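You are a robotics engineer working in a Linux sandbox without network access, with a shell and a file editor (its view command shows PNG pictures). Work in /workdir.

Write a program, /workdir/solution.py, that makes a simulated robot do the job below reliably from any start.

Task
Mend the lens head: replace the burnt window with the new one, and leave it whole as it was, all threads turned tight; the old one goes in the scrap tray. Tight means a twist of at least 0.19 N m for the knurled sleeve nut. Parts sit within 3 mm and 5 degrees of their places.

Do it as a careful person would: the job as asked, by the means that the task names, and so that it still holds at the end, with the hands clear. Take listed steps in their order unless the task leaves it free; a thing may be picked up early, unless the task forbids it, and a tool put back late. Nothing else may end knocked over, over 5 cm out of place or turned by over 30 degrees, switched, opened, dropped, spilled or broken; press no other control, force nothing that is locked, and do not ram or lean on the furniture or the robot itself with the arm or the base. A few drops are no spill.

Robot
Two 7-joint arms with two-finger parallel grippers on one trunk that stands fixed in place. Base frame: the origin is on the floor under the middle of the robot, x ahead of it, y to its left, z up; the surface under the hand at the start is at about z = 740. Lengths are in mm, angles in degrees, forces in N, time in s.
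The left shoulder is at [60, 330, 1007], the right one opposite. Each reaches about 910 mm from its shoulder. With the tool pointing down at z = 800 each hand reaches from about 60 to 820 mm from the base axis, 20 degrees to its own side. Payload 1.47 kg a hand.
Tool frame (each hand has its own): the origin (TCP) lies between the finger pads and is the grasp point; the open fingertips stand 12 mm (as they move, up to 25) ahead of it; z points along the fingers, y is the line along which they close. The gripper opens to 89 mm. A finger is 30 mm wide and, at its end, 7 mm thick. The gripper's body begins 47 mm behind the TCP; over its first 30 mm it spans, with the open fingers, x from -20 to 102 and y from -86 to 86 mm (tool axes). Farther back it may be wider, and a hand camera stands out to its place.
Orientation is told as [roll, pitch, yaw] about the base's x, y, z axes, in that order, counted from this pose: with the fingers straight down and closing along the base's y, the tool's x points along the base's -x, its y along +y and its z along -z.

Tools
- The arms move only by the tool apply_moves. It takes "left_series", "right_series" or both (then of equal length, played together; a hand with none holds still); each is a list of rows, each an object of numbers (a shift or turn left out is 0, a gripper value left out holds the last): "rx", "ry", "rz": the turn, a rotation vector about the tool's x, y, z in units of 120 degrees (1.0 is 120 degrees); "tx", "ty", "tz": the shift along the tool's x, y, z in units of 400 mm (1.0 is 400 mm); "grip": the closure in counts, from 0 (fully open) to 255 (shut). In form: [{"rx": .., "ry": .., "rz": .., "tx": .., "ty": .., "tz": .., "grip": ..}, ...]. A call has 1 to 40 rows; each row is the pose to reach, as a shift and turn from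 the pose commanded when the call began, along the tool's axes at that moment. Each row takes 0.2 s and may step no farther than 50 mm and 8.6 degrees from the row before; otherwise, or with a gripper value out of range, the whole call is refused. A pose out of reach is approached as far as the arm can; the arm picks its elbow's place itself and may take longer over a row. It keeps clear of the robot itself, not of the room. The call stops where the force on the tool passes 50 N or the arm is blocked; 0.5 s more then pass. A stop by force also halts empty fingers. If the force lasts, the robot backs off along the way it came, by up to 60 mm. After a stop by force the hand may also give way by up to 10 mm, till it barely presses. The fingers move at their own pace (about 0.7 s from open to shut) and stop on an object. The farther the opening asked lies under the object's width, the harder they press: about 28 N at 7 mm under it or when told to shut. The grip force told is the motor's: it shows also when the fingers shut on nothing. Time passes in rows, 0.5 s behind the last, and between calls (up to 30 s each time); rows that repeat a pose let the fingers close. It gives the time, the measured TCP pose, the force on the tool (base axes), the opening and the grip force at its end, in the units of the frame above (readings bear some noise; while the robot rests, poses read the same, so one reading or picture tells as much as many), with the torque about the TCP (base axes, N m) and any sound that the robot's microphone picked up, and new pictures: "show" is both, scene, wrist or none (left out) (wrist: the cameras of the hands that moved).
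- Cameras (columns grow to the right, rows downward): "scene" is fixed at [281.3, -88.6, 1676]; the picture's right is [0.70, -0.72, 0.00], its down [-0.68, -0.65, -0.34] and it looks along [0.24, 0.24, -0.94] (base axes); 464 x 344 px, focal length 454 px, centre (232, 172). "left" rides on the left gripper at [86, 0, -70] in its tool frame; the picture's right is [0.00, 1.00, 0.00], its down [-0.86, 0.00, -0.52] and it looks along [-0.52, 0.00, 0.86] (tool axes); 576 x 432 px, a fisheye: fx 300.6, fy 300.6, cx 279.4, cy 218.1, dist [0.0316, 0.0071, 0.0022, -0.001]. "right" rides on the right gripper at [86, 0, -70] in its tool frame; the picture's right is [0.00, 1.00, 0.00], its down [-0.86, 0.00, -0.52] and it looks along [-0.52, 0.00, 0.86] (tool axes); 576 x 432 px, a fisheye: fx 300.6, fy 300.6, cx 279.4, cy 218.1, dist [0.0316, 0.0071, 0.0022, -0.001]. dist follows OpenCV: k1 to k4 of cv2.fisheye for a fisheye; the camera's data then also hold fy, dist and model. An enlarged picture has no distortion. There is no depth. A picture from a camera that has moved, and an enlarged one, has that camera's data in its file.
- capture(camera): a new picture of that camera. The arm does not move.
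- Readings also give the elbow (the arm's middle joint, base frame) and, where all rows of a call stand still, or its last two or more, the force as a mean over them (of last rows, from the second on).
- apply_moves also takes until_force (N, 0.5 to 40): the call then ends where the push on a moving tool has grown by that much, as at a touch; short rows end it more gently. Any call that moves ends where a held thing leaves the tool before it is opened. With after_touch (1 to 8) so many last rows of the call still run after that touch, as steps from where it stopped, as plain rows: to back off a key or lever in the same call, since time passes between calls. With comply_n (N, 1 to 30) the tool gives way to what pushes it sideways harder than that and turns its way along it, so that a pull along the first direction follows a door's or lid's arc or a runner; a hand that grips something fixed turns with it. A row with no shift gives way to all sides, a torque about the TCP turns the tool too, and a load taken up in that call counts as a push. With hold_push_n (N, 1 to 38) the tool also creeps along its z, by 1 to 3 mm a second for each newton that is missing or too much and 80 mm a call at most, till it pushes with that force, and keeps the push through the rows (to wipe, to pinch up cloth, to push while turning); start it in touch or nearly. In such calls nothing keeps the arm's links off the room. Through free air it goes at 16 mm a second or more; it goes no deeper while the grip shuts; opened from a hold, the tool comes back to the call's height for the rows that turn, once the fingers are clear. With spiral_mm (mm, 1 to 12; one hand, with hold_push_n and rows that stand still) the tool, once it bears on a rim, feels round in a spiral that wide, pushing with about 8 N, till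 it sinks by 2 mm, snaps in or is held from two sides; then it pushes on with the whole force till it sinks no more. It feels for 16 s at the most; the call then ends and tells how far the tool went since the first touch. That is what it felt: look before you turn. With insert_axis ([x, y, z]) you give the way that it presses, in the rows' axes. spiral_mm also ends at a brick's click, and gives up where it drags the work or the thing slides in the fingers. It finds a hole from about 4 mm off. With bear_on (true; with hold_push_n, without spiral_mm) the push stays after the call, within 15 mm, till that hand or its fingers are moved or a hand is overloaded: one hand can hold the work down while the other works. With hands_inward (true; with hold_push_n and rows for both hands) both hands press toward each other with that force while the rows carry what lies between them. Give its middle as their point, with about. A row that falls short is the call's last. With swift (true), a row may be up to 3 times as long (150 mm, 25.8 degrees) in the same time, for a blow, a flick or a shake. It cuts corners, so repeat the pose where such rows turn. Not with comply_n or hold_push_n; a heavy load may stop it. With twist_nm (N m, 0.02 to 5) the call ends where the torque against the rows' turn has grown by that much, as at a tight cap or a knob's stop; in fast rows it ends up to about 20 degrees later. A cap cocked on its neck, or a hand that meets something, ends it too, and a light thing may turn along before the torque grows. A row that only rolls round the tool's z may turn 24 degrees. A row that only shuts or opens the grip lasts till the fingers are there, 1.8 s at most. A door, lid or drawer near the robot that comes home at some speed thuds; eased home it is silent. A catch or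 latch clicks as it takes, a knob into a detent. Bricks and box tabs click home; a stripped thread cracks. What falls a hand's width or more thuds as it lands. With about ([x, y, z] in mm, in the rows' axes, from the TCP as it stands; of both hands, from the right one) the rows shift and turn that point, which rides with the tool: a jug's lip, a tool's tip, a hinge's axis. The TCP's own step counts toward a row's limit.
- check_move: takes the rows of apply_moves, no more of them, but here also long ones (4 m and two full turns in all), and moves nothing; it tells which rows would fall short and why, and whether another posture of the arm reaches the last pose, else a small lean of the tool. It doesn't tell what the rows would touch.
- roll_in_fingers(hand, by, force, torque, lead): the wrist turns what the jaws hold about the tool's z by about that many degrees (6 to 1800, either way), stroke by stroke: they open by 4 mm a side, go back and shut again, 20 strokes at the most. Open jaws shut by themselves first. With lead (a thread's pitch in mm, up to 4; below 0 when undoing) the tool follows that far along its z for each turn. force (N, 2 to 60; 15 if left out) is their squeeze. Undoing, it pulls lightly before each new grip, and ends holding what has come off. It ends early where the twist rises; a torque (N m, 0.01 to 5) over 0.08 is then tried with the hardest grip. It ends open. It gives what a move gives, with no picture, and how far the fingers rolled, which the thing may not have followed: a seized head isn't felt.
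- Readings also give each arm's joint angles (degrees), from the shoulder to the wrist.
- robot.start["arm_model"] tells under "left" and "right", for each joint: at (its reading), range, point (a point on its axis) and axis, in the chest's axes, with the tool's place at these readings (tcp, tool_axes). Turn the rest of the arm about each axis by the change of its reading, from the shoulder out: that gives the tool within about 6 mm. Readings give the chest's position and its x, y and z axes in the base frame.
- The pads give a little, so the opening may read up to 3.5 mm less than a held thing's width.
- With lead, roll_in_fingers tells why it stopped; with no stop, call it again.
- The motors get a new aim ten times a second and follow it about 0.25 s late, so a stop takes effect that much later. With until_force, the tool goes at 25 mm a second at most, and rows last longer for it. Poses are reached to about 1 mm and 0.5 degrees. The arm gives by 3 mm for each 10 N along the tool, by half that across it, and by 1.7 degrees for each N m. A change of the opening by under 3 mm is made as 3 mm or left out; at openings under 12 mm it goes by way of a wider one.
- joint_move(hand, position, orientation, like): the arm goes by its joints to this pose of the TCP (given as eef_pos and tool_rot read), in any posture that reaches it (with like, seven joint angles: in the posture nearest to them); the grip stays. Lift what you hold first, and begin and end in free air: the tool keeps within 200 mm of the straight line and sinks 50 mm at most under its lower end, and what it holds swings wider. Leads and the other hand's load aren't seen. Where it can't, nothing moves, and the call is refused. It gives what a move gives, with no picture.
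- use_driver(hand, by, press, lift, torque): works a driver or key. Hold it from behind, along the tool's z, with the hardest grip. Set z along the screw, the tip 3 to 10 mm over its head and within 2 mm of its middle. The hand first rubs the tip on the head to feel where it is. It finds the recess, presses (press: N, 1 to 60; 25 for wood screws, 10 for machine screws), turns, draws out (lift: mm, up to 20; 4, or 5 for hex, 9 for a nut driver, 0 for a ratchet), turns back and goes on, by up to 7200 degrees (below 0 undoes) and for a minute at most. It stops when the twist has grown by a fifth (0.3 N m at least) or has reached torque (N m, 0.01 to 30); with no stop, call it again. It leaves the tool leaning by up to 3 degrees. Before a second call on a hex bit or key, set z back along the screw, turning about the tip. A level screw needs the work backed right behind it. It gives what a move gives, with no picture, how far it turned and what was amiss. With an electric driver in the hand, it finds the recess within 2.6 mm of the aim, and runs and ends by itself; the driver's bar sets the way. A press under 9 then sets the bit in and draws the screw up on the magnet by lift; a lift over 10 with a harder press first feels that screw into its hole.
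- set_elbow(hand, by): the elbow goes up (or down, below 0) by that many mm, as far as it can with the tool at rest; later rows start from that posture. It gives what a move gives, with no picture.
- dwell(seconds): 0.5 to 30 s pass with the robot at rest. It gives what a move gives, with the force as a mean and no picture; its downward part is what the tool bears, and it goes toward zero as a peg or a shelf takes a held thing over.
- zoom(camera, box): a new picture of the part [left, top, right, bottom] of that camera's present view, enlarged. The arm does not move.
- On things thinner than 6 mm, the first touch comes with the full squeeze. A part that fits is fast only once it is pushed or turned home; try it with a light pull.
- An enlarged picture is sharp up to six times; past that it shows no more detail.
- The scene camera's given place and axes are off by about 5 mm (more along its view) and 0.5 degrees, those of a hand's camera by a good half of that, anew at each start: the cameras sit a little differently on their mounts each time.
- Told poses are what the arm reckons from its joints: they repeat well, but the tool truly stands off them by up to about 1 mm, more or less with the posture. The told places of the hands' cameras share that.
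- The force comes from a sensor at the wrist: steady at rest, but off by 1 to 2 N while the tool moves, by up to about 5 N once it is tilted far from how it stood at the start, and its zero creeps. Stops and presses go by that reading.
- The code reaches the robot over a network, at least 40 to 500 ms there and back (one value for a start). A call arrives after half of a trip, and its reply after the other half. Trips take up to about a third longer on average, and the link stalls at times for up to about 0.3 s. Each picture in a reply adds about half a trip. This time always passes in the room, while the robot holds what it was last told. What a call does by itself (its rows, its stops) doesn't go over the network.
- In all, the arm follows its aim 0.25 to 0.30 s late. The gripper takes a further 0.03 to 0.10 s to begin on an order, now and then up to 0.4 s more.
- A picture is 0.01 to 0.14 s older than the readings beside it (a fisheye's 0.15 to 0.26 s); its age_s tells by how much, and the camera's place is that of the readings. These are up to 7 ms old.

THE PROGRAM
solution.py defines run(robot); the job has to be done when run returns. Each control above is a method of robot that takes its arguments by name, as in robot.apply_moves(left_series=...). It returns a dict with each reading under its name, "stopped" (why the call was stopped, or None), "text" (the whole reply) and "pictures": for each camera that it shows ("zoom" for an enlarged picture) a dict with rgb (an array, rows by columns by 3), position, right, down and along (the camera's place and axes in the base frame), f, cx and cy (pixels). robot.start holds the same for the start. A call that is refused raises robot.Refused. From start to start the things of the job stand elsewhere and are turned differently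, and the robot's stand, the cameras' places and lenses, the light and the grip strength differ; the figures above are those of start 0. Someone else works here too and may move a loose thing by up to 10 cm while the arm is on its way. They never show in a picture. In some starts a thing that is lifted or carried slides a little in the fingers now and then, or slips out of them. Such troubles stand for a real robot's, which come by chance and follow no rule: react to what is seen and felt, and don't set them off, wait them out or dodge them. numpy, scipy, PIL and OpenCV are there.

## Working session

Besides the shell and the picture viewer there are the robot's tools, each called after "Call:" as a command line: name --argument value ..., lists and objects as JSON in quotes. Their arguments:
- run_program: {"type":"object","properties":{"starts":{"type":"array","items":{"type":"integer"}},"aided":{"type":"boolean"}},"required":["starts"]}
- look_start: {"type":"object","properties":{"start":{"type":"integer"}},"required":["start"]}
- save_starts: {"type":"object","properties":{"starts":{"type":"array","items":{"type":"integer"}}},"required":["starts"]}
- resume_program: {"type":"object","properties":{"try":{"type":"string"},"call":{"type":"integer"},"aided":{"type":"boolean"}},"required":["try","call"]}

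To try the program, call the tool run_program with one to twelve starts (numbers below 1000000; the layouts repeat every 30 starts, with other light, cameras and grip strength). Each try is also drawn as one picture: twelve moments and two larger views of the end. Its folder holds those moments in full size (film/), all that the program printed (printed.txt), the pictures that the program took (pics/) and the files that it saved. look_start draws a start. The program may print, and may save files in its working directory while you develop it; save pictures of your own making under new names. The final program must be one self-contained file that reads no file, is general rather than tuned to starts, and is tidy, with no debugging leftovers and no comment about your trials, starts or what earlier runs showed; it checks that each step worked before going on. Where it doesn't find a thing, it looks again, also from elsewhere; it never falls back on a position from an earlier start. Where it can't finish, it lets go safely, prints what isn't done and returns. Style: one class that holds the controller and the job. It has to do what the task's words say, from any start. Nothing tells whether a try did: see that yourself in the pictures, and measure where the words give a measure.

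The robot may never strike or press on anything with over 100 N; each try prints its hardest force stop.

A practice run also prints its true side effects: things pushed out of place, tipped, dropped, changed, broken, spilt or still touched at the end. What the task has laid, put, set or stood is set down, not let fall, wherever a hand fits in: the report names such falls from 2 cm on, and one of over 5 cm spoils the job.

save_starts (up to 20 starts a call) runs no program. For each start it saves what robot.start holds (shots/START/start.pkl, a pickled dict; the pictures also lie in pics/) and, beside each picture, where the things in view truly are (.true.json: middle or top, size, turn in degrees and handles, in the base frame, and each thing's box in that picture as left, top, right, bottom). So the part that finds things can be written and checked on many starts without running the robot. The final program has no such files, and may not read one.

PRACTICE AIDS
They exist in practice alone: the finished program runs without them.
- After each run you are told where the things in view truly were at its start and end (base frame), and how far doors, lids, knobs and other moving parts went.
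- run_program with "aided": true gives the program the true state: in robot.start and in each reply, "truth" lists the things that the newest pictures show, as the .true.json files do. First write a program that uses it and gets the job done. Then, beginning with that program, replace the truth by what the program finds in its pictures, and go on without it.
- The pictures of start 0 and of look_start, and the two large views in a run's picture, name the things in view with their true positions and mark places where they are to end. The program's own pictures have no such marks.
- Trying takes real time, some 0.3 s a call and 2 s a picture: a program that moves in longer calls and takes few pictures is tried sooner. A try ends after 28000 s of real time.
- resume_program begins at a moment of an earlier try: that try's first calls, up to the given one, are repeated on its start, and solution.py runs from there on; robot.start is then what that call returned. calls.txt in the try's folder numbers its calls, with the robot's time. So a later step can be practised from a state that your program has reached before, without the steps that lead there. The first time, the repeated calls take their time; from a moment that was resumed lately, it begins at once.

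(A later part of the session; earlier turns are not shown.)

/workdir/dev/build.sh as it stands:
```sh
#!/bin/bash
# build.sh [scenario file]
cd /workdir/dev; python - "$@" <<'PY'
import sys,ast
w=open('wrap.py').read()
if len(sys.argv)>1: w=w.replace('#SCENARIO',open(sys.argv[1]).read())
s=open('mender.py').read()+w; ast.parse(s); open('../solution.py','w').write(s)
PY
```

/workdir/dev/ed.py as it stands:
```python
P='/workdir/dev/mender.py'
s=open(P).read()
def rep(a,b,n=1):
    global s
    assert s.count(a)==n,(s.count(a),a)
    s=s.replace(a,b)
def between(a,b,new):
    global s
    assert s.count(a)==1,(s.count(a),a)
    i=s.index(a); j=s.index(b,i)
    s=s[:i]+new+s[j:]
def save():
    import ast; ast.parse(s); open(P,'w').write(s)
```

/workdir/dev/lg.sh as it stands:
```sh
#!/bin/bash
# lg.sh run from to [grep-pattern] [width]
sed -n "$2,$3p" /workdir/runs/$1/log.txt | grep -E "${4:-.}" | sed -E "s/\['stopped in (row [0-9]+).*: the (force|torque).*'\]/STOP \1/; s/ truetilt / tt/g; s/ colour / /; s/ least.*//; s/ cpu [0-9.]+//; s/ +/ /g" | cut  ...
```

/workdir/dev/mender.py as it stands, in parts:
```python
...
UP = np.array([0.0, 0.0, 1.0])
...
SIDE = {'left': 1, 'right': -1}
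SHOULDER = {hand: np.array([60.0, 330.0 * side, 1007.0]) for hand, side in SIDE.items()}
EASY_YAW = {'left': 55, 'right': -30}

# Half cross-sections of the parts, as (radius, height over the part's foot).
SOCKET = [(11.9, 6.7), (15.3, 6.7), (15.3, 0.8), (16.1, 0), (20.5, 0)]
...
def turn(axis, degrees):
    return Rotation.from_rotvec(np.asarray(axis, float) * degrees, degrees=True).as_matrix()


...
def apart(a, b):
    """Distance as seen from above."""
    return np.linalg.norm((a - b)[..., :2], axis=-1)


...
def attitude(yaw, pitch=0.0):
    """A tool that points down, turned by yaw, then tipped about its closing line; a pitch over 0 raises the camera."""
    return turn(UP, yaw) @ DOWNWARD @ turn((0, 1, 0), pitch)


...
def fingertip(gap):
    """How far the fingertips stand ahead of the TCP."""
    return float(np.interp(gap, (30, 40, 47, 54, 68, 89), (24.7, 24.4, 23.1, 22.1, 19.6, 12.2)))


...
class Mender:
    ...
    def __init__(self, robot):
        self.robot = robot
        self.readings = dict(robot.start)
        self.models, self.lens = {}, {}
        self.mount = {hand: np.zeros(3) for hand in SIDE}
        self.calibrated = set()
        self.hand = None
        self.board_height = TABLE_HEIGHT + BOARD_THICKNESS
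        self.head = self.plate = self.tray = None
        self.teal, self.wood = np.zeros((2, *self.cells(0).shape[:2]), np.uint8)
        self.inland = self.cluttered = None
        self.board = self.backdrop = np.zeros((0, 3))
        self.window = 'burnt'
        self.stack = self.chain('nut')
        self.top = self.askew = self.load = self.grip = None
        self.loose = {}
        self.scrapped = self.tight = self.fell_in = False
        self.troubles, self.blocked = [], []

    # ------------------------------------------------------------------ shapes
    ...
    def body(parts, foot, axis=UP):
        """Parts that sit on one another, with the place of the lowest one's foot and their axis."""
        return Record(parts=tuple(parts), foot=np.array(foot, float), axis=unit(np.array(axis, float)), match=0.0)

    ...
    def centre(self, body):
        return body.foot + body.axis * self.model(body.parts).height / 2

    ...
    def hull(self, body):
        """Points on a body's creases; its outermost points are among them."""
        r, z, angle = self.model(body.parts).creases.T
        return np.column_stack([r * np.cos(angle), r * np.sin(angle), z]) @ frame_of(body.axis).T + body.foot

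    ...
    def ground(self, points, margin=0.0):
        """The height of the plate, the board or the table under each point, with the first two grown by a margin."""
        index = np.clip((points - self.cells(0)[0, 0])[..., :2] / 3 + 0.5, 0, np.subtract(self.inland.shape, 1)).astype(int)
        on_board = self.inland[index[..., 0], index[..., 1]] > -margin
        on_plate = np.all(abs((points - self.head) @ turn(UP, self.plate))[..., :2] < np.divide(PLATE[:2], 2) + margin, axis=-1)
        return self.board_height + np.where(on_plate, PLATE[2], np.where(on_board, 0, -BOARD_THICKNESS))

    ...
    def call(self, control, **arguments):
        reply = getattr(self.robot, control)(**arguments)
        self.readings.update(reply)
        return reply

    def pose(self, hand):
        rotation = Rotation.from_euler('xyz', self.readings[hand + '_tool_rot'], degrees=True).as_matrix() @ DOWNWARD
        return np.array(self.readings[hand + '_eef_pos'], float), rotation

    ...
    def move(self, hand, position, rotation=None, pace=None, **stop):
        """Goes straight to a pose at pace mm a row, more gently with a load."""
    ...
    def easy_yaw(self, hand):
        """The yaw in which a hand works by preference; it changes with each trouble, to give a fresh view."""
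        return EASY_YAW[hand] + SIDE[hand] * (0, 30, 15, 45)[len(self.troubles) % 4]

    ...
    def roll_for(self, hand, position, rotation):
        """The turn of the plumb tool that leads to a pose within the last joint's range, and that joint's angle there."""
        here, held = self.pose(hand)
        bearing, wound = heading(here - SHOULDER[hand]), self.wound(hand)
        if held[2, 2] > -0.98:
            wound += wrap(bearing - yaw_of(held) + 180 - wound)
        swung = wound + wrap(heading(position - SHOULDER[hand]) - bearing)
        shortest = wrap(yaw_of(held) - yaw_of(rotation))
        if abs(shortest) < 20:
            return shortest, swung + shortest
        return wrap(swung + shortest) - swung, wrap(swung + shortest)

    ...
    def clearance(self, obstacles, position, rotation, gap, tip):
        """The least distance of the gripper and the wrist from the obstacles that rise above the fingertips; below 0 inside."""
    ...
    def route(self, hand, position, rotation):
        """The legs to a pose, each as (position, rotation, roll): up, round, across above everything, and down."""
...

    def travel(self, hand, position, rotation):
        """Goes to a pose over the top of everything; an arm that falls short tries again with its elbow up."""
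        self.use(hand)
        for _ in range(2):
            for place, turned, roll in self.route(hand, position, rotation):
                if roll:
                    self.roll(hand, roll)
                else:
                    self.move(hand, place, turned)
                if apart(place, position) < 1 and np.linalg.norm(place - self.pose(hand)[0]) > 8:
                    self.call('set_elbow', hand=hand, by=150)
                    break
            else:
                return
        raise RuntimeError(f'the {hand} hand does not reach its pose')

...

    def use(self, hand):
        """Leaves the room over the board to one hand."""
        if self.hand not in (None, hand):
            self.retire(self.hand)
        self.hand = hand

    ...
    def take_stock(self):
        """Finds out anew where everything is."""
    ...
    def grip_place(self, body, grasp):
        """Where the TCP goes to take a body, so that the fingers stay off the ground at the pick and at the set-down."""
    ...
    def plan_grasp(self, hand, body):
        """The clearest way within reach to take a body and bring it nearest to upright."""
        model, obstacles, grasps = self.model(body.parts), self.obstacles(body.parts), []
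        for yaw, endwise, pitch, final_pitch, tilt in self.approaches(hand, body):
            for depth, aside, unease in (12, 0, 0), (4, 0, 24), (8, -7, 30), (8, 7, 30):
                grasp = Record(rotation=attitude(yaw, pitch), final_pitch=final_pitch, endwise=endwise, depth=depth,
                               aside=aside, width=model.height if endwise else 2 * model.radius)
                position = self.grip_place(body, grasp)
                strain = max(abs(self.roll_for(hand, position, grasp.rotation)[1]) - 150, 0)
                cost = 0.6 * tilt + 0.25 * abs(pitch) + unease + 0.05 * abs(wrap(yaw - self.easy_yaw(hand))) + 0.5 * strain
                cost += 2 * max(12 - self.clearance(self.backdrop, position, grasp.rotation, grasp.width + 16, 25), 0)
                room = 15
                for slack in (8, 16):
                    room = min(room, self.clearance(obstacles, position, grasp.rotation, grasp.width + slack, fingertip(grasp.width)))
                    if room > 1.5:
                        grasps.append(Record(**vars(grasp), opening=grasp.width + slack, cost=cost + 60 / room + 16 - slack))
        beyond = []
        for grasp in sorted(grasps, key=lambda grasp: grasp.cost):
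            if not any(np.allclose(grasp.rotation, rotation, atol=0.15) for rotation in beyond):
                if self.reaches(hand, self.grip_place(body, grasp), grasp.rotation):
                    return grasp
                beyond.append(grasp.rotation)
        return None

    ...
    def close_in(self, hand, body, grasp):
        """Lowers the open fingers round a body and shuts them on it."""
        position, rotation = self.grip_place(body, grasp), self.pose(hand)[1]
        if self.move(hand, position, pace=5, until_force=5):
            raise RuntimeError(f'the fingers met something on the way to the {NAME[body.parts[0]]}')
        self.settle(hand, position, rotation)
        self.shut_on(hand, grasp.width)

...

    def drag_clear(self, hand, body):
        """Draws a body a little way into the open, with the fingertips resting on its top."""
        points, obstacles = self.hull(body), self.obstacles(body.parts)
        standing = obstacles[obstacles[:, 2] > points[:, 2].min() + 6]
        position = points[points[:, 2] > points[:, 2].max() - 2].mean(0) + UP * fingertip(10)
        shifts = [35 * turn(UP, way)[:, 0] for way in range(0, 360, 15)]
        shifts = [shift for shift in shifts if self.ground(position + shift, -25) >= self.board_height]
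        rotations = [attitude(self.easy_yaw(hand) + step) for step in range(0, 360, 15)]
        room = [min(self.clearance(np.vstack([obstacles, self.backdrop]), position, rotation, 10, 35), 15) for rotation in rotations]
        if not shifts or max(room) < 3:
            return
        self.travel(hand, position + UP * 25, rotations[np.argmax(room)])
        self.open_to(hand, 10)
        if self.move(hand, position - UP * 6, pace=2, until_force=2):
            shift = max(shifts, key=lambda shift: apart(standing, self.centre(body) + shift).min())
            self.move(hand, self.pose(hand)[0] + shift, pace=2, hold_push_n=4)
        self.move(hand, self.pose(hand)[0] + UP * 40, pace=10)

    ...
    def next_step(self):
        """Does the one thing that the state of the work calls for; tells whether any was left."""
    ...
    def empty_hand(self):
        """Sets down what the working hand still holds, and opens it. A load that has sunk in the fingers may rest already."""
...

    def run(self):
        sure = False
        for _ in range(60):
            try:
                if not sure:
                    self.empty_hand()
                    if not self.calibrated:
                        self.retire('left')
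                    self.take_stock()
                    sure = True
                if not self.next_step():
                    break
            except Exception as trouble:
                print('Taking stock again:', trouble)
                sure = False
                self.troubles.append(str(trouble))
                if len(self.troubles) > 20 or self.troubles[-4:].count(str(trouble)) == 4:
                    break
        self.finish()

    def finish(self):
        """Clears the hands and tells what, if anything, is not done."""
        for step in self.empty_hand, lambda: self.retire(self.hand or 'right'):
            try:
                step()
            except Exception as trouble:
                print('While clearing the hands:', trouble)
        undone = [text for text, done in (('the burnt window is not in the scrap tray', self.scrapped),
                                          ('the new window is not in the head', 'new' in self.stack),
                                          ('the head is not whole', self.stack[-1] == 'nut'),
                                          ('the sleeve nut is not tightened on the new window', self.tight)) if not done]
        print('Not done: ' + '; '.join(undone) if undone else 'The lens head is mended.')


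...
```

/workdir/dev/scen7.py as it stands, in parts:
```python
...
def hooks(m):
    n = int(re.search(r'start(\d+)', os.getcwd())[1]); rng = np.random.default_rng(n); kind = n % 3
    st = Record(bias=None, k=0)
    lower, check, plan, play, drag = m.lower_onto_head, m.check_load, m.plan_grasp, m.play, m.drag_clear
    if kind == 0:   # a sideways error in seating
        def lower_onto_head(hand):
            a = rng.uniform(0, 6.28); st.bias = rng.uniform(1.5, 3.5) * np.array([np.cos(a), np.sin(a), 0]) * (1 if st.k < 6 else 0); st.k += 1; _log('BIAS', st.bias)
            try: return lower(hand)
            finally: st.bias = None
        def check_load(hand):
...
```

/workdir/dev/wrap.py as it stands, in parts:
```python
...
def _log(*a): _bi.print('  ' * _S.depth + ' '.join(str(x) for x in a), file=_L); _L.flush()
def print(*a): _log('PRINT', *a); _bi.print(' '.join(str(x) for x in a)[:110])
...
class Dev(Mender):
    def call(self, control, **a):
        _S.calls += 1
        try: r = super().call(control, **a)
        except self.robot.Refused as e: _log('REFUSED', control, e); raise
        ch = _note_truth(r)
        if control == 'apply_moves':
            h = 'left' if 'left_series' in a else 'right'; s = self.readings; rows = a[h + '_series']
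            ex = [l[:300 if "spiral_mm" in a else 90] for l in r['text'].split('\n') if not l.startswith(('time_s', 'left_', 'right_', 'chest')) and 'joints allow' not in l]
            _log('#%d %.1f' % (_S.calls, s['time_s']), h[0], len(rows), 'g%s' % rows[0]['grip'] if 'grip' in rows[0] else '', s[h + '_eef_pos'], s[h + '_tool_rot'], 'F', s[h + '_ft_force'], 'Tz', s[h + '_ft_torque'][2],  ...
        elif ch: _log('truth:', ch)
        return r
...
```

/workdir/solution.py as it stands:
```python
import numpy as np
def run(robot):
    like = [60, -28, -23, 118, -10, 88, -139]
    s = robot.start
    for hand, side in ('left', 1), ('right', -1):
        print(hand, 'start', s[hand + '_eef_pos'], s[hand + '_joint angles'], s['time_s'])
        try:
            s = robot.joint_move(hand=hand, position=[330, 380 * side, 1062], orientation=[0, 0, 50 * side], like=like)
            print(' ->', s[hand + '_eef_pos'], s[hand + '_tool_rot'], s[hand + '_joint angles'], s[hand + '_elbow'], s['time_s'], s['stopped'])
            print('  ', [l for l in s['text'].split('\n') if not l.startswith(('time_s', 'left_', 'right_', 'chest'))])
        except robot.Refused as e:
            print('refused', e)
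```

View /workdir/pics/show.png

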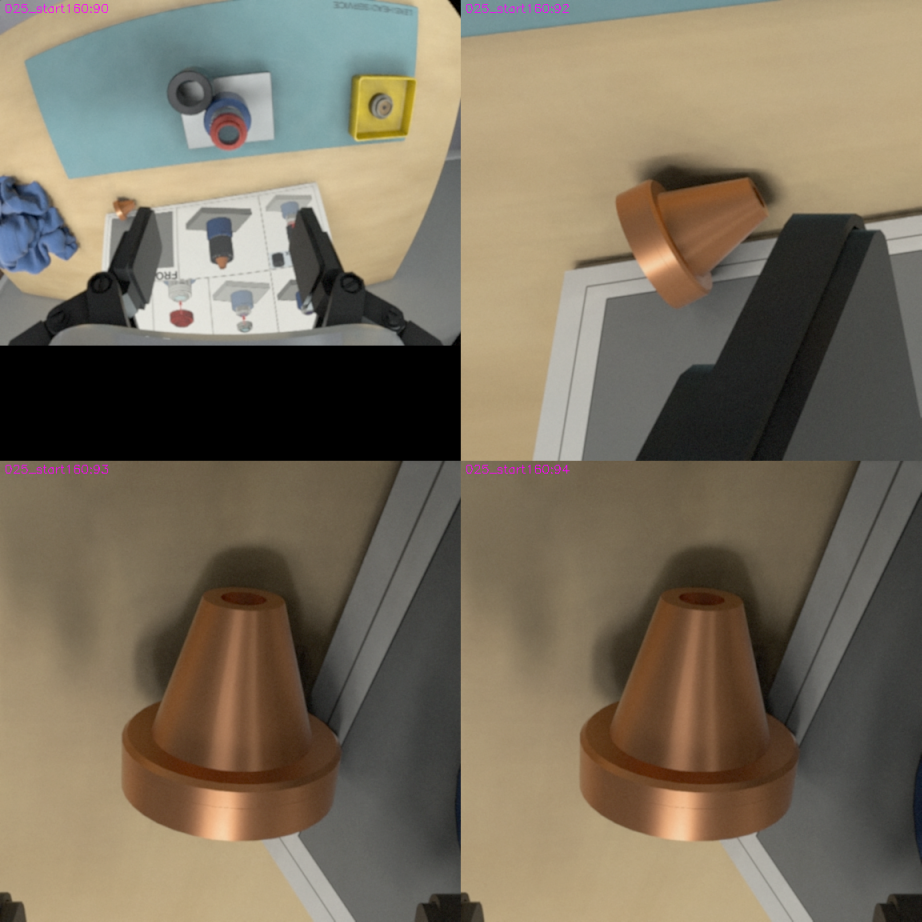

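```bash
cd /workdir/dev; python - <<'EOF'
from ed import *
rep('''EASY_YAW = {'left': 55, 'right': -30}
''','''EASY_YAW = {'left': 55, 'right': -30}
REST_POSTURE = [36, -49, -29, 135, -22, 90, -115]
''')
rep('''        self.troubles, self.blocked = [], []
''','''        self.troubles, self.blocked, self.foiled = [], [], []
''')
rep('''        if abs(shortest) < 20:
''','''        if abs(shortest) < 20 and abs(swung + shortest) < 190:
''')
between('''    def travel(self, hand, position, rotation):''','''    def use(self, hand):''','''    def follow(self, hand, position, rotation):
        """Goes along the route to a pose; tells whether the hand got there."""
        for place, turned, roll in self.route(hand, position, rotation):
            if roll:
                self.roll(hand, roll)
            else:
                self.move(hand, place, turned)
            if apart(place, position) < 1 and np.linalg.norm(place - self.pose(hand)[0]) > 8:
                return False
        return True

    def travel(self, hand, position, rotation):
        """Goes to a pose over the top of everything; an arm that falls short tries again with its elbow up."""
        self.use(hand)
        if not self.follow(hand, position, rotation):
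            self.call('set_elbow', hand=hand, by=150)
            if not self.follow(hand, position, rotation):
                raise RuntimeError(f'the {hand} hand does not reach its pose')

    def retire(self, hand):
        """Takes a hand up and out to its own side; an arm that is wound up awkwardly is then set right by its joints."""
        rest, yaw = [330.0, 380.0 * SIDE[hand], float(self.board_height + 310)], 50 * SIDE[hand]
        arrived = self.follow(hand, np.array(rest), attitude(yaw))
        if not arrived or abs(np.subtract(self.readings[hand + '_joint angles'], REST_POSTURE)).max() > 45:
            self.call('joint_move', hand=hand, position=rest, orientation=[0, 0, yaw], like=REST_POSTURE)

''')
rep('''        beyond = []
        for grasp in sorted(grasps, key=lambda grasp: grasp.cost):
            if not any(np.allclose(grasp.rotation, rotation, atol=0.15) for rotation in beyond):
''','''        beyond, barred = [], [line for place, line in self.foiled if apart(place, self.centre(body)) < 12]
        for grasp in sorted(grasps, key=lambda grasp: grasp.cost):
            if any(abs(line @ grasp.rotation[:, 1]) > 0.95 for line in barred):
                continue
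            if not any(np.allclose(grasp.rotation, rotation, atol=0.15) for rotation in beyond):
''')
rep('''        """Lowers the open fingers round a body and shuts them on it."""
        position, rotation = self.grip_place(body, grasp), self.pose(hand)[1]
        if self.move(hand, position, pace=5, until_force=5):
''','''        """Lowers the open fingers round a body and shuts them on it. A closing line that is barred is not tried again."""
        position, rotation = self.grip_place(body, grasp), self.pose(hand)[1]
        if self.move(hand, position, pace=5, until_force=5):
            self.foiled.append((self.centre(body), rotation[:, 1]))
''')
between('''    def drag_clear(self, hand, body):''','''        if not shifts or max(room) < 3:''','''    def drag_clear(self, hand, body):
        """Draws a body a little way into the open, with the fingertips resting on its top; never toward an edge nearby."""
        points, obstacles = self.hull(body), np.vstack([self.obstacles(body.parts), self.backdrop])
        standing = obstacles[obstacles[:, 2] > points[:, 2].min() + 6]
        position = points[points[:, 2] > points[:, 2].max() - 2].mean(0) + UP * fingertip(10)
        shifts = [35 * turn(UP, way)[:, 0] for way in range(0, 360, 15)]
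        shifts = [shift for shift in shifts if self.ground(position + shift, -25) >= self.board_height
                  or apart(position + shift, self.head) < apart(position, self.head) - 12]
        rotations = [attitude(self.easy_yaw(hand) + step) for step in range(0, 360, 15)]
        room = [min(self.clearance(obstacles, position, rotation, 10, 35), 15) for rotation in rotations]
''')
between('''    def run(self):
        sure = False''','''        undone = [text for text''','''    def clear_hands(self):
        """Empties the working hand and takes both hands aside."""
        try:
            self.empty_hand()
        finally:
            for hand in SIDE:
                self.retire(hand)

    def run(self):
        sure = False
        for _ in range(60):
            try:
                if not sure:
                    self.clear_hands()
                    self.take_stock()
                    sure = True
                if not self.next_step():
                    break
            except Exception as trouble:
                print('Taking stock again:', trouble)
                sure = False
                self.troubles.append(str(trouble))
                if len(self.troubles) > 20 or self.troubles[-4:].count(str(trouble)) == 4:
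                    break
        self.finish()

    def finish(self):
        """Clears the hands and tells what, if anything, is not done."""
        try:
            self.clear_hands()
        except Exception as trouble:
            print('While clearing the hands:', trouble)
''')
save()
EOF
grep -n "self.hand\b" mender.py
```

```text
140:        self.hand = None
752:        if self.hand not in (None, hand):
753:            self.retire(self.hand)
754:        self.hand = hand
1374:        hand = self.hand
```

```bash
cd /workdir/dev; python - <<'EOF'
from ed import *
between('''    def clear_hands(self):''','''    def run(self):''','')
rep('''                    self.clear_hands()
                    self.take_stock()
''','''                    self.empty_hand()
                    for hand in SIDE:
                        self.retire(hand)
                    self.take_stock()
''')
rep('''        try:
            self.clear_hands()
        except Exception as trouble:
            print('While clearing the hands:', trouble)
''','''        for step in self.empty_hand, lambda: self.retire(self.hand or 'right'):
            try:
                step()
            except Exception as trouble:
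                print('While clearing the hands:', trouble)
''')
save()
s=open('scen7.py').read()
open('scen8.py','w').write(s.replace("kind = n % 3","kind = 1 if n in (160, 163, 166, 169, 181) else 3"))
w=open('wrap.py').read()
if 'joint_move' not in w:
    w=w.replace("        elif ch: _log('truth:', ch)","        elif control in ('joint_move', 'set_elbow'): _log('#%d' % _S.calls, control, a, r[a['hand'] + '_joint angles'], ch)\n        elif ch: _log('truth:', ch)")
    open('wrap.py','w').write(w)
EOF
./build.sh scen8.py; rm -f /workdir/runs/01[0-9]_*/v*.pkl /workdir/runs/020_*/v*.pkl
```

```text
(no output)
```

Call:
run_program --starts '[157,190,217,229,377,404,227,160,163,166,169,181]' --aided true

```text
start 157: the program ran to its end; ended at 452 s after 233 calls; force stops 0; side effects: none; picture: runs/036_start157/film.png
truly, at the start (base frame, mm): new window middle [530.0, -222.0, 761.0], turned -99.0 degrees; copper nozzle middle [517.0, -120.0, 868.0], turned -90.0 degrees; knurled sleeve nut middle [517.0, -120.0, 840.0], turned -90.0 degrees; scrap tray top [527.0, 125.0, 756.0], turned -90.0 degrees; scrap tray middle [527.0, 125.0, 766.0], turned -90.0 degrees; lens head middle [517.0, -120.0, 791.0], turned -90.0 degrees; teal kit board middle [482.0, -120.0, 746.0], turned -90.0 degrees
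truly, at the end (base frame, mm): air ring middle [517.0, -119.0, 847.0], turned -120.0 degrees; copper nozzle middle [517.0, -119.0, 868.0], turned -120.0 degrees; knurled sleeve nut middle [517.0, -120.0, 840.0], turned -59.0 degrees; burnt window middle [528.0, 123.0, 765.0], turned -89.0 degrees; scrap tray top [527.0, 125.0, 756.0], turned -90.0 degrees; lens head middle [517.0, -120.0, 791.0], turned -90.0 degrees; teal kit board middle [482.0, -120.0, 746.0], turned -90.0 degrees; scrap tray middle [527.0, 125.0, 766.0], turned -90.0 degrees
The lens head is mended.

start 190: the program ran to its end; ended at 432 s after 237 calls; force stops 0; side effects: none; picture: runs/036_start190/film.png
truly, at the start (base frame, mm): new window middle [493.0, -86.0, 761.0], turned 121.0 degrees; copper nozzle middle [517.0, 80.0, 868.0], turned -90.0 degrees; knurled sleeve nut middle [517.0, 80.0, 840.0], turned -90.0 degrees; scrap tray top [527.0, 325.0, 756.0], turned -90.0 degrees; scrap tray middle [527.0, 325.0, 766.0], turned -90.0 degrees; lens head middle [517.0, 80.0, 791.0], turned -90.0 degrees; teal kit board middle [482.0, 80.0, 746.0], turned -90.0 degrees
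truly, at the end (base frame, mm): copper nozzle middle [517.0, 79.0, 868.0], turned -90.0 degrees; knurled sleeve nut middle [517.0, 80.0, 840.0], turned -68.0 degrees; burnt window middle [528.0, 322.0, 765.0], turned -89.0 degrees; scrap tray top [527.0, 325.0, 756.0], turned -90.0 degrees; scrap tray middle [527.0, 325.0, 766.0], turned -90.0 degrees
Taking stock again: the sleeve nut is not where it was
The lens head is mended.

start 217: the program ran to its end; ended at 371 s after 235 calls; force stops 0; side effects: none; picture: runs/036_start217/film.png
truly, at the start (base frame, mm): new window middle [530.0, -222.0, 761.0], turned -99.0 degrees; copper nozzle middle [517.0, -120.0, 868.0], turned -90.0 degrees; knurled sleeve nut middle [517.0, -120.0, 840.0], turned -90.0 degrees; scrap tray top [527.0, 125.0, 756.0], turned -90.0 degrees; lens head middle [517.0, -120.0, 791.0], turned -90.0 degrees; scrap tray middle [527.0, 125.0, 766.0], turned -90.0 degrees; teal kit board middle [482.0, -120.0, 746.0], turned -90.0 degrees; blue t-shirt middle [693.0, -621.0, 786.0], its own corners (two of the hem, then the upper outer ends) [[736.0, -523.0, 742.0], [717.0, -555.0, 741.0], [653.0, -524.0, 771.0], [667.0, -525.0, 744.0]], the middle of its top edge [672.0, -680.0, 819.0], 12% lying open
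truly, at the end (base frame, mm): copper nozzle middle [517.0, -119.0, 868.0], turned -110.0 degrees; knurled sleeve nut middle [517.0, -120.0, 840.0], turned -40.0 degrees; burnt window middle [527.0, 123.0, 765.0], turned -90.0 degrees; scrap tray top [527.0, 125.0, 756.0], turned -90.0 degrees; lens head middle [517.0, -120.0, 791.0], turned -90.0 degrees; teal kit board middle [482.0, -120.0, 746.0], turned -90.0 degrees; scrap tray middle [527.0, 125.0, 766.0], turned -90.0 degrees
The lens head is mended.

start 229: the program ran to its end; ended at 418 s after 259 calls; force stops 0; side effects: none; picture: runs/036_start229/film.png
truly, at the start (base frame, mm): new window middle [418.0, -367.0, 761.0], turned 93.0 degrees; copper nozzle middle [417.0, -70.0, 868.0], turned -90.0 degrees; knurled sleeve nut middle [417.0, -70.0, 840.0], turned -90.0 degrees; scrap tray top [427.0, 175.0, 756.0], turned -90.0 degrees; scrap tray middle [427.0, 175.0, 766.0], turned -90.0 degrees; lens head middle [417.0, -70.0, 791.0], turned -90.0 degrees; teal kit board middle [382.0, -70.0, 746.0], turned -90.0 degrees; lens head leaflet middle [696.0, -98.0, 873.0], turned -98.0 degrees; blue t-shirt middle [594.0, -571.0, 786.0], its own corners (two of the hem, then the upper outer ends) [[636.0, -473.0, 742.0], [618.0, -505.0, 741.0], [554.0, -474.0, 771.0], [568.0, -475.0, 744.0]], the middle of its top edge [572.0, -629.0, 819.0], 12% lying open
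truly, at the end (base frame, mm): copper nozzle middle [417.0, -70.0, 868.0], turned -120.0 degrees; knurled sleeve nut middle [417.0, -70.0, 840.0], turned -83.0 degrees; burnt window middle [428.0, 173.0, 765.0], turned -90.0 degrees; scrap tray top [427.0, 175.0, 756.0], turned -90.0 degrees; scrap tray middle [427.0, 175.0, 766.0], turned -90.0 degrees; blue t-shirt middle [594.0, -571.0, 786.0], its own corners (two of the hem, then the upper outer ends) [[636.0, -473.0, 742.0], [618.0, -505.0, 741.0], [554.0, -474.0, 771.0], [568.0, -475.0, 744.0]], the middle of its top edge [572.0, -629.0, 819.0], 12% lying open; lens head middle [417.0, -70.0, 791.0], turned -90.0 degrees; teal kit board middle [382.0, -70.0, 746.0], turned -90.0 degrees
Taking stock again: the new window is not where it was
The lens head is mended.

start 377: the program ran to its end; ended at 416 s after 251 calls; force stops 0; side effects: none; picture: runs/036_start377/film.png
truly, at the start (base frame, mm): new window middle [449.0, -155.0, 761.0], turned 99.0 degrees; copper nozzle middle [467.0, 80.0, 868.0], turned -90.0 degrees; knurled sleeve nut middle [467.0, 80.0, 840.0], turned -90.0 degrees; scrap tray top [477.0, 325.0, 756.0], turned -90.0 degrees; scrap tray middle [477.0, 325.0, 766.0], turned -90.0 degrees; lens head middle [467.0, 80.0, 791.0], turned -90.0 degrees; teal kit board middle [432.0, 80.0, 746.0], turned -90.0 degrees; lens head leaflet middle [709.0, 66.0, 873.0], turned -96.0 degrees
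truly, at the end (base frame, mm): copper nozzle middle [467.0, 79.0, 868.0], turned -89.0 degrees; knurled sleeve nut middle [467.0, 80.0, 840.0], turned -103.0 degrees; burnt window middle [477.0, 323.0, 765.0], turned -90.0 degrees; scrap tray top [477.0, 325.0, 756.0], turned -90.0 degrees; scrap tray middle [477.0, 325.0, 766.0], turned -90.0 degrees; blue t-shirt middle [643.0, -421.0, 786.0], its own corners (two of the hem, then the upper outer ends) [[686.0, -323.0, 742.0], [667.0, -355.0, 741.0], [603.0, -324.0, 771.0], [617.0, -325.0, 744.0]], the middle of its top edge [622.0, -480.0, 819.0], 12% lying open; lens head middle [467.0, 80.0, 791.0], turned -90.0 degrees; teal kit board middle [432.0, 80.0, 746.0], turned -90.0 degrees
Taking stock again: the right hand was stopped: stopped in row 4 (right hand): the held thing left the tool; t
The lens head is mended.

start 404: the program ran to its end; ended at 374 s after 225 calls; force stops 0; side effects: none; picture: runs/036_start404/film.png
truly, at the start (base frame, mm): new window middle [412.0, -381.0, 761.0], turned -46.0 degrees; copper nozzle middle [467.0, -120.0, 868.0], turned -90.0 degrees; knurled sleeve nut middle [467.0, -120.0, 840.0], turned -90.0 degrees; scrap tray top [477.0, 125.0, 756.0], turned -90.0 degrees; scrap tray middle [477.0, 125.0, 766.0], turned -90.0 degrees; lens head middle [467.0, -120.0, 791.0], turned -90.0 degrees; teal kit board middle [432.0, -120.0, 746.0], turned -90.0 degrees
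truly, at the end (base frame, mm): air ring middle [467.0, -120.0, 847.0], turned -90.0 degrees; copper nozzle middle [467.0, -120.0, 868.0], turned -90.0 degrees; knurled sleeve nut middle [467.0, -120.0, 840.0], turned -60.0 degrees; burnt window middle [478.0, 123.0, 765.0], turned -90.0 degrees; scrap tray top [477.0, 125.0, 756.0], turned -90.0 degrees; lens head middle [467.0, -120.0, 791.0], turned -90.0 degrees; scrap tray middle [477.0, 125.0, 766.0], turned -90.0 degrees; teal kit board middle [432.0, -120.0, 746.0], turned -90.0 degrees
The lens head is mended.

start 227: the program ran to its end; ended at 444 s after 238 calls; force stops 0; side effects: none; picture: runs/036_start227/film.png
truly, at the start (base frame, mm): new window middle [449.0, -155.0, 761.0], turned 99.0 degrees; copper nozzle middle [467.0, 80.0, 868.0], turned -90.0 degrees; knurled sleeve nut middle [467.0, 80.0, 840.0], turned -90.0 degrees; scrap tray top [477.0, 325.0, 756.0], turned -90.0 degrees; lens head middle [467.0, 80.0, 791.0], turned -90.0 degrees; scrap tray middle [477.0, 325.0, 766.0], turned -90.0 degrees; teal kit board middle [432.0, 80.0, 746.0], turned -90.0 degrees; lens head leaflet middle [709.0, 66.0, 873.0], turned -96.0 degrees
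truly, at the end (base frame, mm): copper nozzle middle [467.0, 79.0, 868.0], turned -91.0 degrees; knurled sleeve nut middle [467.0, 80.0, 840.0], turned -84.0 degrees; burnt window middle [478.0, 324.0, 765.0], turned -90.0 degrees; scrap tray top [477.0, 325.0, 756.0], turned -90.0 degrees; scrap tray middle [477.0, 325.0, 766.0], turned -90.0 degrees; blue t-shirt middle [643.0, -421.0, 786.0], its own corners (two of the hem, then the upper outer ends) [[686.0, -323.0, 742.0], [667.0, -355.0, 741.0], [603.0, -324.0, 771.0], [617.0, -325.0, 744.0]], the middle of its top edge [622.0, -480.0, 819.0], 12% lying open; lens head middle [467.0, 80.0, 791.0], turned -90.0 degrees; teal kit board middle [432.0, 80.0, 746.0], turned -90.0 degrees
The lens head is mended.

start 160: the program ran to its end; ended at 988 s after 537 calls; force stops 0; side effects: none; picture: runs/036_start160/film.png
truly, at the start (base frame, mm): new window middle [493.0, -86.0, 761.0], turned 121.0 degrees; copper nozzle middle [517.0, 80.0, 868.0], turned -90.0 degrees; knurled sleeve nut middle [517.0, 80.0, 840.0], turned -90.0 degrees; scrap tray top [527.0, 325.0, 756.0], turned -90.0 degrees; lens head middle [517.0, 80.0, 791.0], turned -90.0 degrees; teal kit board middle [482.0, 80.0, 746.0], turned -90.0 degrees; scrap tray middle [527.0, 325.0, 766.0], turned -90.0 degrees
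truly, at the end (base frame, mm): copper nozzle middle [516.0, 80.0, 868.0], turned 153.0 degrees; knurled sleeve nut middle [516.0, 80.0, 840.0], turned -63.0 degrees; burnt window middle [527.0, 324.0, 765.0], turned -170.0 degrees; scrap tray top [527.0, 325.0, 756.0], turned -90.0 degrees; scrap tray middle [527.0, 325.0, 766.0], turned -90.0 degrees
Taking stock again: dropped on purpose 1
Taking stock again: dropped on purpose 2
Taking stock again: dropped on purpose 3
Taking stock again: dragged ('burnt',)
Taking stock again: dragged ('new',)
Taking stock again: dragged ('ring',)
Taking stock again: the air ring is not in the fingers as it was
Taking stock again: dragged ('nozzle',)
Taking stock again: no hand found a way to take the copper nozzle where it lay
Taking stock again: dragged ('nut',)
The lens head is mended.

start 163: the program ran to its end; ended at 737 s after 459 calls; force stops 0; side effects: none; picture: runs/036_start163/film.png
truly, at the start (base frame, mm): new window middle [435.0, -159.0, 761.0], turned -77.0 degrees; copper nozzle middle [517.0, -20.0, 868.0], turned -90.0 degrees; knurled sleeve nut middle [517.0, -20.0, 840.0], turned -90.0 degrees; scrap tray top [527.0, 225.0, 756.0], turned -90.0 degrees; lens head middle [517.0, -20.0, 791.0], turned -90.0 degrees; scrap tray middle [527.0, 225.0, 766.0], turned -90.0 degrees; teal kit board middle [482.0, -20.0, 746.0], turned -90.0 degrees; lens head leaflet middle [766.0, 3.0, 873.0], turned -97.0 degrees
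truly, at the end (base frame, mm): copper nozzle middle [517.0, -20.0, 868.0], turned 156.0 degrees; knurled sleeve nut middle [517.0, -20.0, 840.0], turned -53.0 degrees; burnt window middle [528.0, 225.0, 765.0], turned -88.0 degrees; scrap tray top [527.0, 225.0, 756.0], turned -90.0 degrees; scrap tray middle [527.0, 225.0, 766.0], turned -90.0 degrees
Taking stock again: dropped on purpose 2
Taking stock again: dragged ('new',)
Taking stock again: dragged ('ring', 'nozzle')
Taking stock again: dragged ('ring',)
Taking stock again: dragged ('nozzle',)
Taking stock again: the right hand was stopped: stopped in row 4 (right hand): the held thing left the tool; t
Taking stock again: dragged ('nut',)
The lens head is mended.

start 166: the program ran to its end; ended at 1382 s after 708 calls; force stops 0; side effects: lh nut on the floor; picture: runs/036_start166/film.png
truly, at the start (base frame, mm): new window middle [522.0, -188.0, 761.0], turned -95.0 degrees; copper nozzle middle [517.0, -70.0, 868.0], turned -90.0 degrees; knurled sleeve nut middle [517.0, -70.0, 840.0], turned -90.0 degrees; scrap tray top [527.0, 175.0, 756.0], turned -90.0 degrees; lens head middle [517.0, -70.0, 791.0], turned -90.0 degrees; teal kit board middle [482.0, -70.0, 746.0], turned -90.0 degrees; scrap tray middle [527.0, 175.0, 766.0], turned -90.0 degrees
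truly, at the end (base frame, mm): new window middle [517.0, -70.0, 834.0], turned -178.0 degrees; air ring middle [517.0, -70.0, 847.0], turned -173.0 degrees; copper nozzle middle [715.0, 16.0, 755.0], turned 92.0 degrees; knurled sleeve nut middle [330.0, -32.0, 27.0], turned -168.0 degrees; burnt window middle [528.0, 176.0, 765.0], turned -90.0 degrees; scrap tray top [527.0, 175.0, 756.0], turned -90.0 degrees; scrap tray middle [527.0, 175.0, 766.0], turned -90.0 degrees
Taking stock again: dropped on purpose 1
Taking stock again: dropped on purpose 2
Taking stock again: dragged ('new',)
Taking stock again: dragged ('ring',)
Taking stock again: the right hand does not reach its pose
Taking stock again: the right hand does not reach its pose
Taking stock again: the right hand does not reach its pose
Taking stock again: the right hand does not reach its pose
Not done: the head is not whole; the sleeve nut is not tightened on the new window

start 169: the program ran to its end; ended at 867 s after 452 calls; force stops 0; side effects: none; picture: runs/036_start169/film.png
truly, at the start (base frame, mm): new window middle [418.0, -367.0, 761.0], turned 93.0 degrees; copper nozzle middle [417.0, -70.0, 868.0], turned -90.0 degrees; knurled sleeve nut middle [417.0, -70.0, 840.0], turned -90.0 degrees; scrap tray top [427.0, 175.0, 756.0], turned -90.0 degrees; scrap tray middle [427.0, 175.0, 766.0], turned -90.0 degrees; lens head middle [417.0, -70.0, 791.0], turned -90.0 degrees; teal kit board middle [382.0, -70.0, 746.0], turned -90.0 degrees; lens head leaflet middle [696.0, -98.0, 873.0], turned -98.0 degrees
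truly, at the end (base frame, mm): copper nozzle middle [417.0, -69.0, 868.0], turned -72.0 degrees; knurled sleeve nut middle [417.0, -70.0, 840.0], turned -121.0 degrees; burnt window middle [428.0, 172.0, 765.0], turned -102.0 degrees; scrap tray top [427.0, 175.0, 756.0], turned -90.0 degrees; scrap tray middle [427.0, 175.0, 766.0], turned -90.0 degrees; blue t-shirt middle [594.0, -571.0, 786.0], its own corners (two of the hem, then the upper outer ends) [[636.0, -473.0, 742.0], [618.0, -505.0, 741.0], [554.0, -474.0, 771.0], [568.0, -475.0, 744.0]], the middle of its top edge [572.0, -629.0, 819.0], 12% lying open; lens head middle [417.0, -70.0, 791.0], turned -90.0 degrees; teal kit board middle [382.0, -70.0, 746.0], turned -90.0 degrees
Taking stock again: dropped on purpose 1
Taking stock again: dropped on purpose 2
Taking stock again: dropped on purpose 3
Taking stock again: dragged ('burnt',)
Taking stock again: dragged ('new',)
Taking stock again: dragged ('ring',)
Taking stock again: dragged ('nozzle',)
Taking stock again: dragged ('nut',)
The lens head is mended.

start 181: the program ran to its end; ended at 725 s after 440 calls; force stops 0; side effects: none; picture: runs/036_start181/film.png
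truly, at the start (base frame, mm): new window middle [482.0, -236.0, 761.0], turned 150.0 degrees; copper nozzle middle [467.0, 30.0, 868.0], turned -90.0 degrees; knurled sleeve nut middle [467.0, 30.0, 840.0], turned -90.0 degrees; scrap tray top [477.0, 275.0, 756.0], turned -90.0 degrees; lens head middle [467.0, 30.0, 791.0], turned -90.0 degrees; scrap tray middle [477.0, 275.0, 766.0], turned -90.0 degrees; teal kit board middle [432.0, 30.0, 746.0], turned -90.0 degrees; blue t-shirt middle [643.0, -471.0, 786.0], its own corners (two of the hem, then the upper outer ends) [[686.0, -373.0, 742.0], [668.0, -405.0, 741.0], [604.0, -374.0, 771.0], [618.0, -375.0, 744.0]], the middle of its top edge [622.0, -529.0, 819.0], 12% lying open
truly, at the end (base frame, mm): air ring middle [468.0, 30.0, 847.0], turned -150.0 degrees; copper nozzle middle [468.0, 30.0, 868.0], turned -150.0 degrees; knurled sleeve nut middle [467.0, 30.0, 840.0], turned -45.0 degrees; burnt window middle [478.0, 274.0, 765.0], turned 125.0 degrees; scrap tray top [477.0, 275.0, 756.0], turned -90.0 degrees; scrap tray middle [477.0, 275.0, 766.0], turned -90.0 degrees; blue t-shirt middle [643.0, -471.0, 786.0], its own corners (two of the hem, then the upper outer ends) [[686.0, -373.0, 742.0], [668.0, -405.0, 741.0], [604.0, -374.0, 771.0], [618.0, -375.0, 744.0]], the middle of its top edge [622.0, -529.0, 819.0], 12% lying open
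Taking stock again: dropped on purpose 2
Taking stock again: dropped on purpose 3
Taking stock again: dragged ('burnt',)
Taking stock again: dragged ('new',)
Taking stock again: dragged ('nozzle',)
Taking stock again: something is in the way where the part was to go
Taking stock again: dragged ('ring', 'nozzle')
Taking stock again: dragged ('nut',)
The lens head is mended.
```

```bash
cd /workdir; n=$(grep -n "does not reach" runs/036_start166/log.txt | head -1 | cut -d: -f1); sh dev/lg.sh 036_start166 $((n-22)) $((n+12)) . 260; echo; grep -c joint_move runs/036_*/log.txt; grep -h joint_move runs/036_*/log.txt | cut -c1-220 | head; grep -E "out of reach" runs/036_*/log.txt | sed -E 's/ +/ /g; s/F \[.*gap//' | cut -c1-220 | head -30
```

```text
 #459 917.6 r 1 g94 [518.0, -70.1, 865.5] [-0.2, 0.1, -29.8] F [0.1, 0.3, -0.6] Tz 0.01 gap 55.7 J7 -116.2 el 1270 
 #460 919.2 r 4 [518.9, -71.2, 898.1] [-0.2, 0.0, -29.8] F [0.2, 0.3, -1.1] Tz 0.0 gap 56.0 J7 -117.0 el 1276 
 > inspect (right)
 #461 920.6 r 3 [517.8, -70.6, 947.4] [0.3, 0.3, -29.8] F [0.0, 0.3, -1.0] Tz 0.01 gap 55.7 J7 -118.2 el 1283 
 recognise view195 <body [518.1 -70.8 750.5] tilt 0.0 hd 128 m 0.97 err [ 1.1 -0.8 -1.5] tt0> True
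 recognise view195 <nut [515.2 -69.5 812.6] tilt 0.0 hd 152 m 0.36 err [185.2 -37.5 811.1] tt90> False
 recognise view195 <nut [522.1 -80.3 783. ] tilt 19.6 hd 123 m 0.65 err [187.5 -41.1 780. ] tt90> False
 > identify (view195, nut, [517.5 -70.4 871.3], 840.7, ())
 recognise view195 <nut [513.7 -68.1 813.2] tilt 0.2 hd -114 m 0.38 err [183.7 -36.2 811.7] tt90> False
 recognise view195 <nut [499.4 -92.1 868.2] tilt 103.3 hd 82 m 0.40 err [172.8 -35.6 835.3] tt90> False
 recognise view195 <nozzle [516.6 -70.3 841.9] tilt 0.1 hd -68 m 0.66 err [-198.3 -86.3 104.9] tt117> False
 recognise view195 <nozzle [517. -70.3 841.6] tilt 6.5 hd -179 m 0.69 err [-200. -86.4 104.5] tt117> False
 recognise view195 <ring [517.6 -70.8 837.5] tilt 0.0 hd -92 m 0.89 err [ 0.6 -0.8 -0.5] tt0> True
 recognise view195 <ring [517.6 -70.8 837.7] tilt 0.2 hd -101 m 0.89 err [ 0.6 -0.8 -0.3] tt0> True
 < uppermost (view195) = <ring [517.6 -70.8 837.5] tilt 0.0 hd -92 m 0.89 err [ 0.6 -0.8 -0.5] tt0>
 stack ('body', 'neck', 'new', 'ring') askew None head [517.5 -70.4 752.7] loose (<burnt [528.6 176.3 756.1] tilt 0.2 hd -119 m 0.92 err [0.5 0.3 0.1] tt0>, <nozzle [701. 11.2 764. ] tilt 116.3 hd 15 m 0.88 err [ 1.6 -0.5 1.1] tt117>) plate 90
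> fit_on (nozzle)
 > put_by (<nozzle [701. 11.2 764. ] tilt 116.3 hd 15 m 0.88 err [ 1.6 -0.5 1.1] tt117>)
 DRAG <nozzle [701. 11.2 764. ] tilt 116.3 hd 15 m 0.88 err [ 1.6 -0.5 1.1] tt117>
 #463 925.8 r 7 [684.1, 1.7, 908.9] [-0.1, 0.0, -30.2] F [0.2, 0.3, -0.4] Tz 0.0 gap 55.7 J7 -119.3 el 1080 ['right hand out of reach, approached as far as the arm can: row 6 (row 6: the arm is stretc'] 
 #464 set_elbow {'hand': 'right', 'by': 150} [25.2, 65.8, 12.6, 24.9, -11.5, 90.0, -119.3] 
 #465 927.9 r 2 [684.2, 1.6, 909.0] [-0.1, 0.0, -30.2] F [0.2, 0.4, -0.7] Tz 0.01 gap 56.0 J7 -119.3 el 1081 ['right hand out of reach, approached as far as the arm can: row 1 (row 1: the arm is stretc'] 
PRINT Taking stock again: the right hand does not reach its pose
> empty_hand ()
 #467 930.7 r 4 [682.9, 1.2, 914.7] [-0.1, 0.0, -30.2] F [-0.2, 0.4, -0.9] Tz 0.01 gap 55.7 J7 -119.7 el 1071 ['right hand out of reach, approached as far as the arm can: row 1 (row 1: the arm is stretc'] 
 #468 931.9 r 1 g54 [683.0, 1.1, 915.8] [-0.1, 0.0, -30.2] F [0.0, 0.4, -0.9] Tz 0.01 gap 69.5 J7 -119.7 el 1073 
> retire (left)
 #469 933.1 l 2 [329.3, 380.3, 1062.0] [-0.3, -0.1, 49.8] F [-0.4, 0.3, -0.3] Tz 0.02 gap 55.7 J7 -115.0 el 1232 
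> retire (right)
 #470 937.0 r 14 [329.6, -379.5, 1063.0] [-0.1, 0.0, -50.0] F [0.2, 0.6, -0.6] Tz 0.01 gap 69.5 J7 -136.1 el 1263 
> take_stock ()
 > inspect (right)
 #471 940.2 r 11 [517.9, -70.1, 947.6] [0.1, -0.1, -59.9] F [0.2, 0.2, -0.9] Tz 0.01 gap 69.5 J7 -86.9 el 1283 
 recognise view196 <body [518.7 -72.6 754.5] tilt 0.0 hd 169 m 0.69 err [ 1.7 -2.6 2.5] tt0> True
 recognise view196 <nut [515.5 -66.5 824.3] tilt 0.1 hd -69 m 0.31 err [185.5 -34.5 822.8] tt90> False

runs/036_start157/log.txt:2
runs/036_start160/log.txt:1
runs/036_start163/log.txt:1
runs/036_start166/log.txt:3
runs/036_start169/log.txt:1
runs/036_start181/log.txt:1
runs/036_start190/log.txt:1
runs/036_start217/log.txt:2
runs/036_start227/log.txt:1
runs/036_start229/log.txt:1
runs/036_start377/log.txt:1
runs/036_start404/log.txt:1
          #94 joint_move {'hand': 'right', 'position': [330.0, -380.0, 1061.7610000000511], 'orientation': [0, 0, -50], 'like': [36, -49, -29, 135, -22, 90, -115]} [34.8, -48.9, -28.9, 134.7, -21.3, 90.3, -115.2] 
    #233 joint_move {'hand': 'right', 'position': [330.0, -380.0, 1061.7610000000511], 'orientation': [0, 0, -50], 'like': [36, -49, -29, 135, -22, 90, -115]} [34.8, -48.9, -28.8, 134.9, -21.4, 90.1, -115.0] 
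  #156 joint_move {'hand': 'right', 'position': [330.0, -380.0, 1061.9610000000512], 'orientation': [0, 0, -50], 'like': [36, -49, -29, 135, -22, 90, -115]} [35.0, -48.7, -28.9, 134.5, -21.4, 90.5, -115.0] 
  #276 joint_move {'hand': 'right', 'position': [330.0, -380.0, 1062.3670000000511], 'orientation': [0, 0, -50], 'like': [36, -49, -29, 135, -22, 90, -115]} [34.9, -48.7, -28.9, 134.5, -21.2, 90.3, -115.1] 
        #260 joint_move {'hand': 'right', 'position': [330.0, -380.0, 1062.2520000000509], 'orientation': [0, 0, -50], 'like': [36, -49, -29, 135, -22, 90, -115]} [35.0, -48.8, -29.0, 134.6, -21.4, 90.3, -114.9] 
        #492 joint_move {'hand': 'right', 'position': [330.0, -380.0, 1062.2520000000509], 'orientation': [0, 0, -50], 'like': [36, -49, -29, 135, -22, 90, -115]} [35.0, -48.9, -29.0, 134.7, -21.5, 90.3, -115.2] 
        #606 joint_move {'hand': 'right', 'position': [330.0, -380.0, 1062.2520000000509], 'orientation': [0, 0, -50], 'like': [36, -49, -29, 135, -22, 90, -115]} [34.9, -48.6, -29.0, 134.5, -21.2, 90.4, -115.2] 
    #452 joint_move {'hand': 'right', 'position': [330.0, -380.0, 1061.7340000000509], 'orientation': [0, 0, -50], 'like': [36, -49, -29, 135, -22, 90, -115]} [35.1, -48.8, -29.0, 134.7, -21.4, 90.3, -115.3] 
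  #140 joint_move {'hand': 'right', 'position': [330.0, -380.0, 1061.552000000051], 'orientation': [0, 0, -50], 'like': [36, -49, -29, 135, -22, 90, -115]} [35.0, -48.9, -28.8, 134.8, -21.5, 90.3, -114.9] 
  #3 joint_move {'hand': 'left', 'position': [330.0, 380.0, 1062.0], 'orientation': [0, 0, 50], 'like': [36, -49, -29, 135, -22, 90, -115]} [34.9, -49.0, -28.8, 134.8, -21.4, 90.2, -114.9] 
runs/036_start166/log.txt: #463 925.8 r 7 [684.1, 1.7, 908.9] [-0.1, 0.0, -30.2]  55.7 J7 -119.3 el 1080 ['right hand out of reach, approached as far as the arm can: row 6 (row 6: the arm is stretc'] 
runs/036_start166/log.txt: #465 927.9 r 2 [684.2, 1.6, 909.0] [-0.1, 0.0, -30.2]  56.0 J7 -119.3 el 1081 ['right hand out of reach, approached as far as the arm can: row 1 (row 1: the arm is stretc'] 
runs/036_start166/log.txt: #467 930.7 r 4 [682.9, 1.2, 914.7] [-0.1, 0.0, -30.2]  55.7 J7 -119.7 el 1071 ['right hand out of reach, approached as far as the arm can: row 1 (row 1: the arm is stretc'] 
runs/036_start166/log.txt: #542 1069.1 r 15 [688.0, -6.3, 912.5] [0.1, 0.1, -45.2]  69.5 J7 -108.0 el 1085 ['right hand out of reach, approached as far as the arm can: row 14 (row 14: the arm is stre'] 
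runs/036_start166/log.txt: #544 1071.4 r 2 [688.3, -6.0, 912.0] [0.1, 0.2, -45.2]  69.5 J7 -108.0 el 1080 ['right hand out of reach, approached as far as the arm can: row 1 (row 1: the arm is stretc'] 
runs/036_start166/log.txt: #546 1074.3 r 3 [686.6, -7.0, 922.1] [0.2, 0.1, -45.2]  69.5 J7 -107.9 el 1088 ['right hand out of reach, approached as far as the arm can: row 1 (row 1: the arm is stretc'] 
runs/036_start166/log.txt: #622 1211.2 r 15 [688.0, -5.1, 912.2] [0.1, -0.1, -44.9]  69.5 J7 -111.2 el 1078 ['right hand out of reach, approached as far as the arm can: row 14 (row 14: the arm is stre'] 
runs/036_start166/log.txt: #624 1213.5 r 2 [688.0, -5.2, 912.3] [0.1, -0.1, -44.9]  69.5 J7 -111.2 el 1079 ['right hand out of reach, approached as far as the arm can: row 1 (row 1: the arm is stretc'] 
runs/036_start166/log.txt: #626 1216.4 r 3 [685.6, -5.8, 922.1] [0.1, -0.1, -44.9]  69.9 J7 -110.8 el 1077 ['right hand out of reach, approached as far as the arm can: row 1 (row 1: the arm is stretc'] 
runs/036_start166/log.txt: #703 1372.8 r 15 [688.7, -8.0, 911.1] [-0.1, 0.2, -45.4]  69.5 J7 -106.9 el 1079 ['right hand out of reach, approached as far as the arm can: row 14 (row 14: the arm is stre'] 
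runs/036_start166/log.txt: #705 1374.9 r 2 [688.8, -7.4, 909.7] [-0.1, 0.2, -45.5]  69.5 J7 -107.0 el 1083 ['right hand out of reach, approached as far as the arm can: row 1 (row 1: the arm is stretc'] 
runs/036_start166/log.txt: #707 1377.7 r 4 [687.9, -7.9, 917.3] [0.1, 0.1, -45.5]  69.5 J7 -107.1 el 1080 ['right hand out of reach, approached as far as the arm can: row 1 (row 1: the arm is stretc'] 
```

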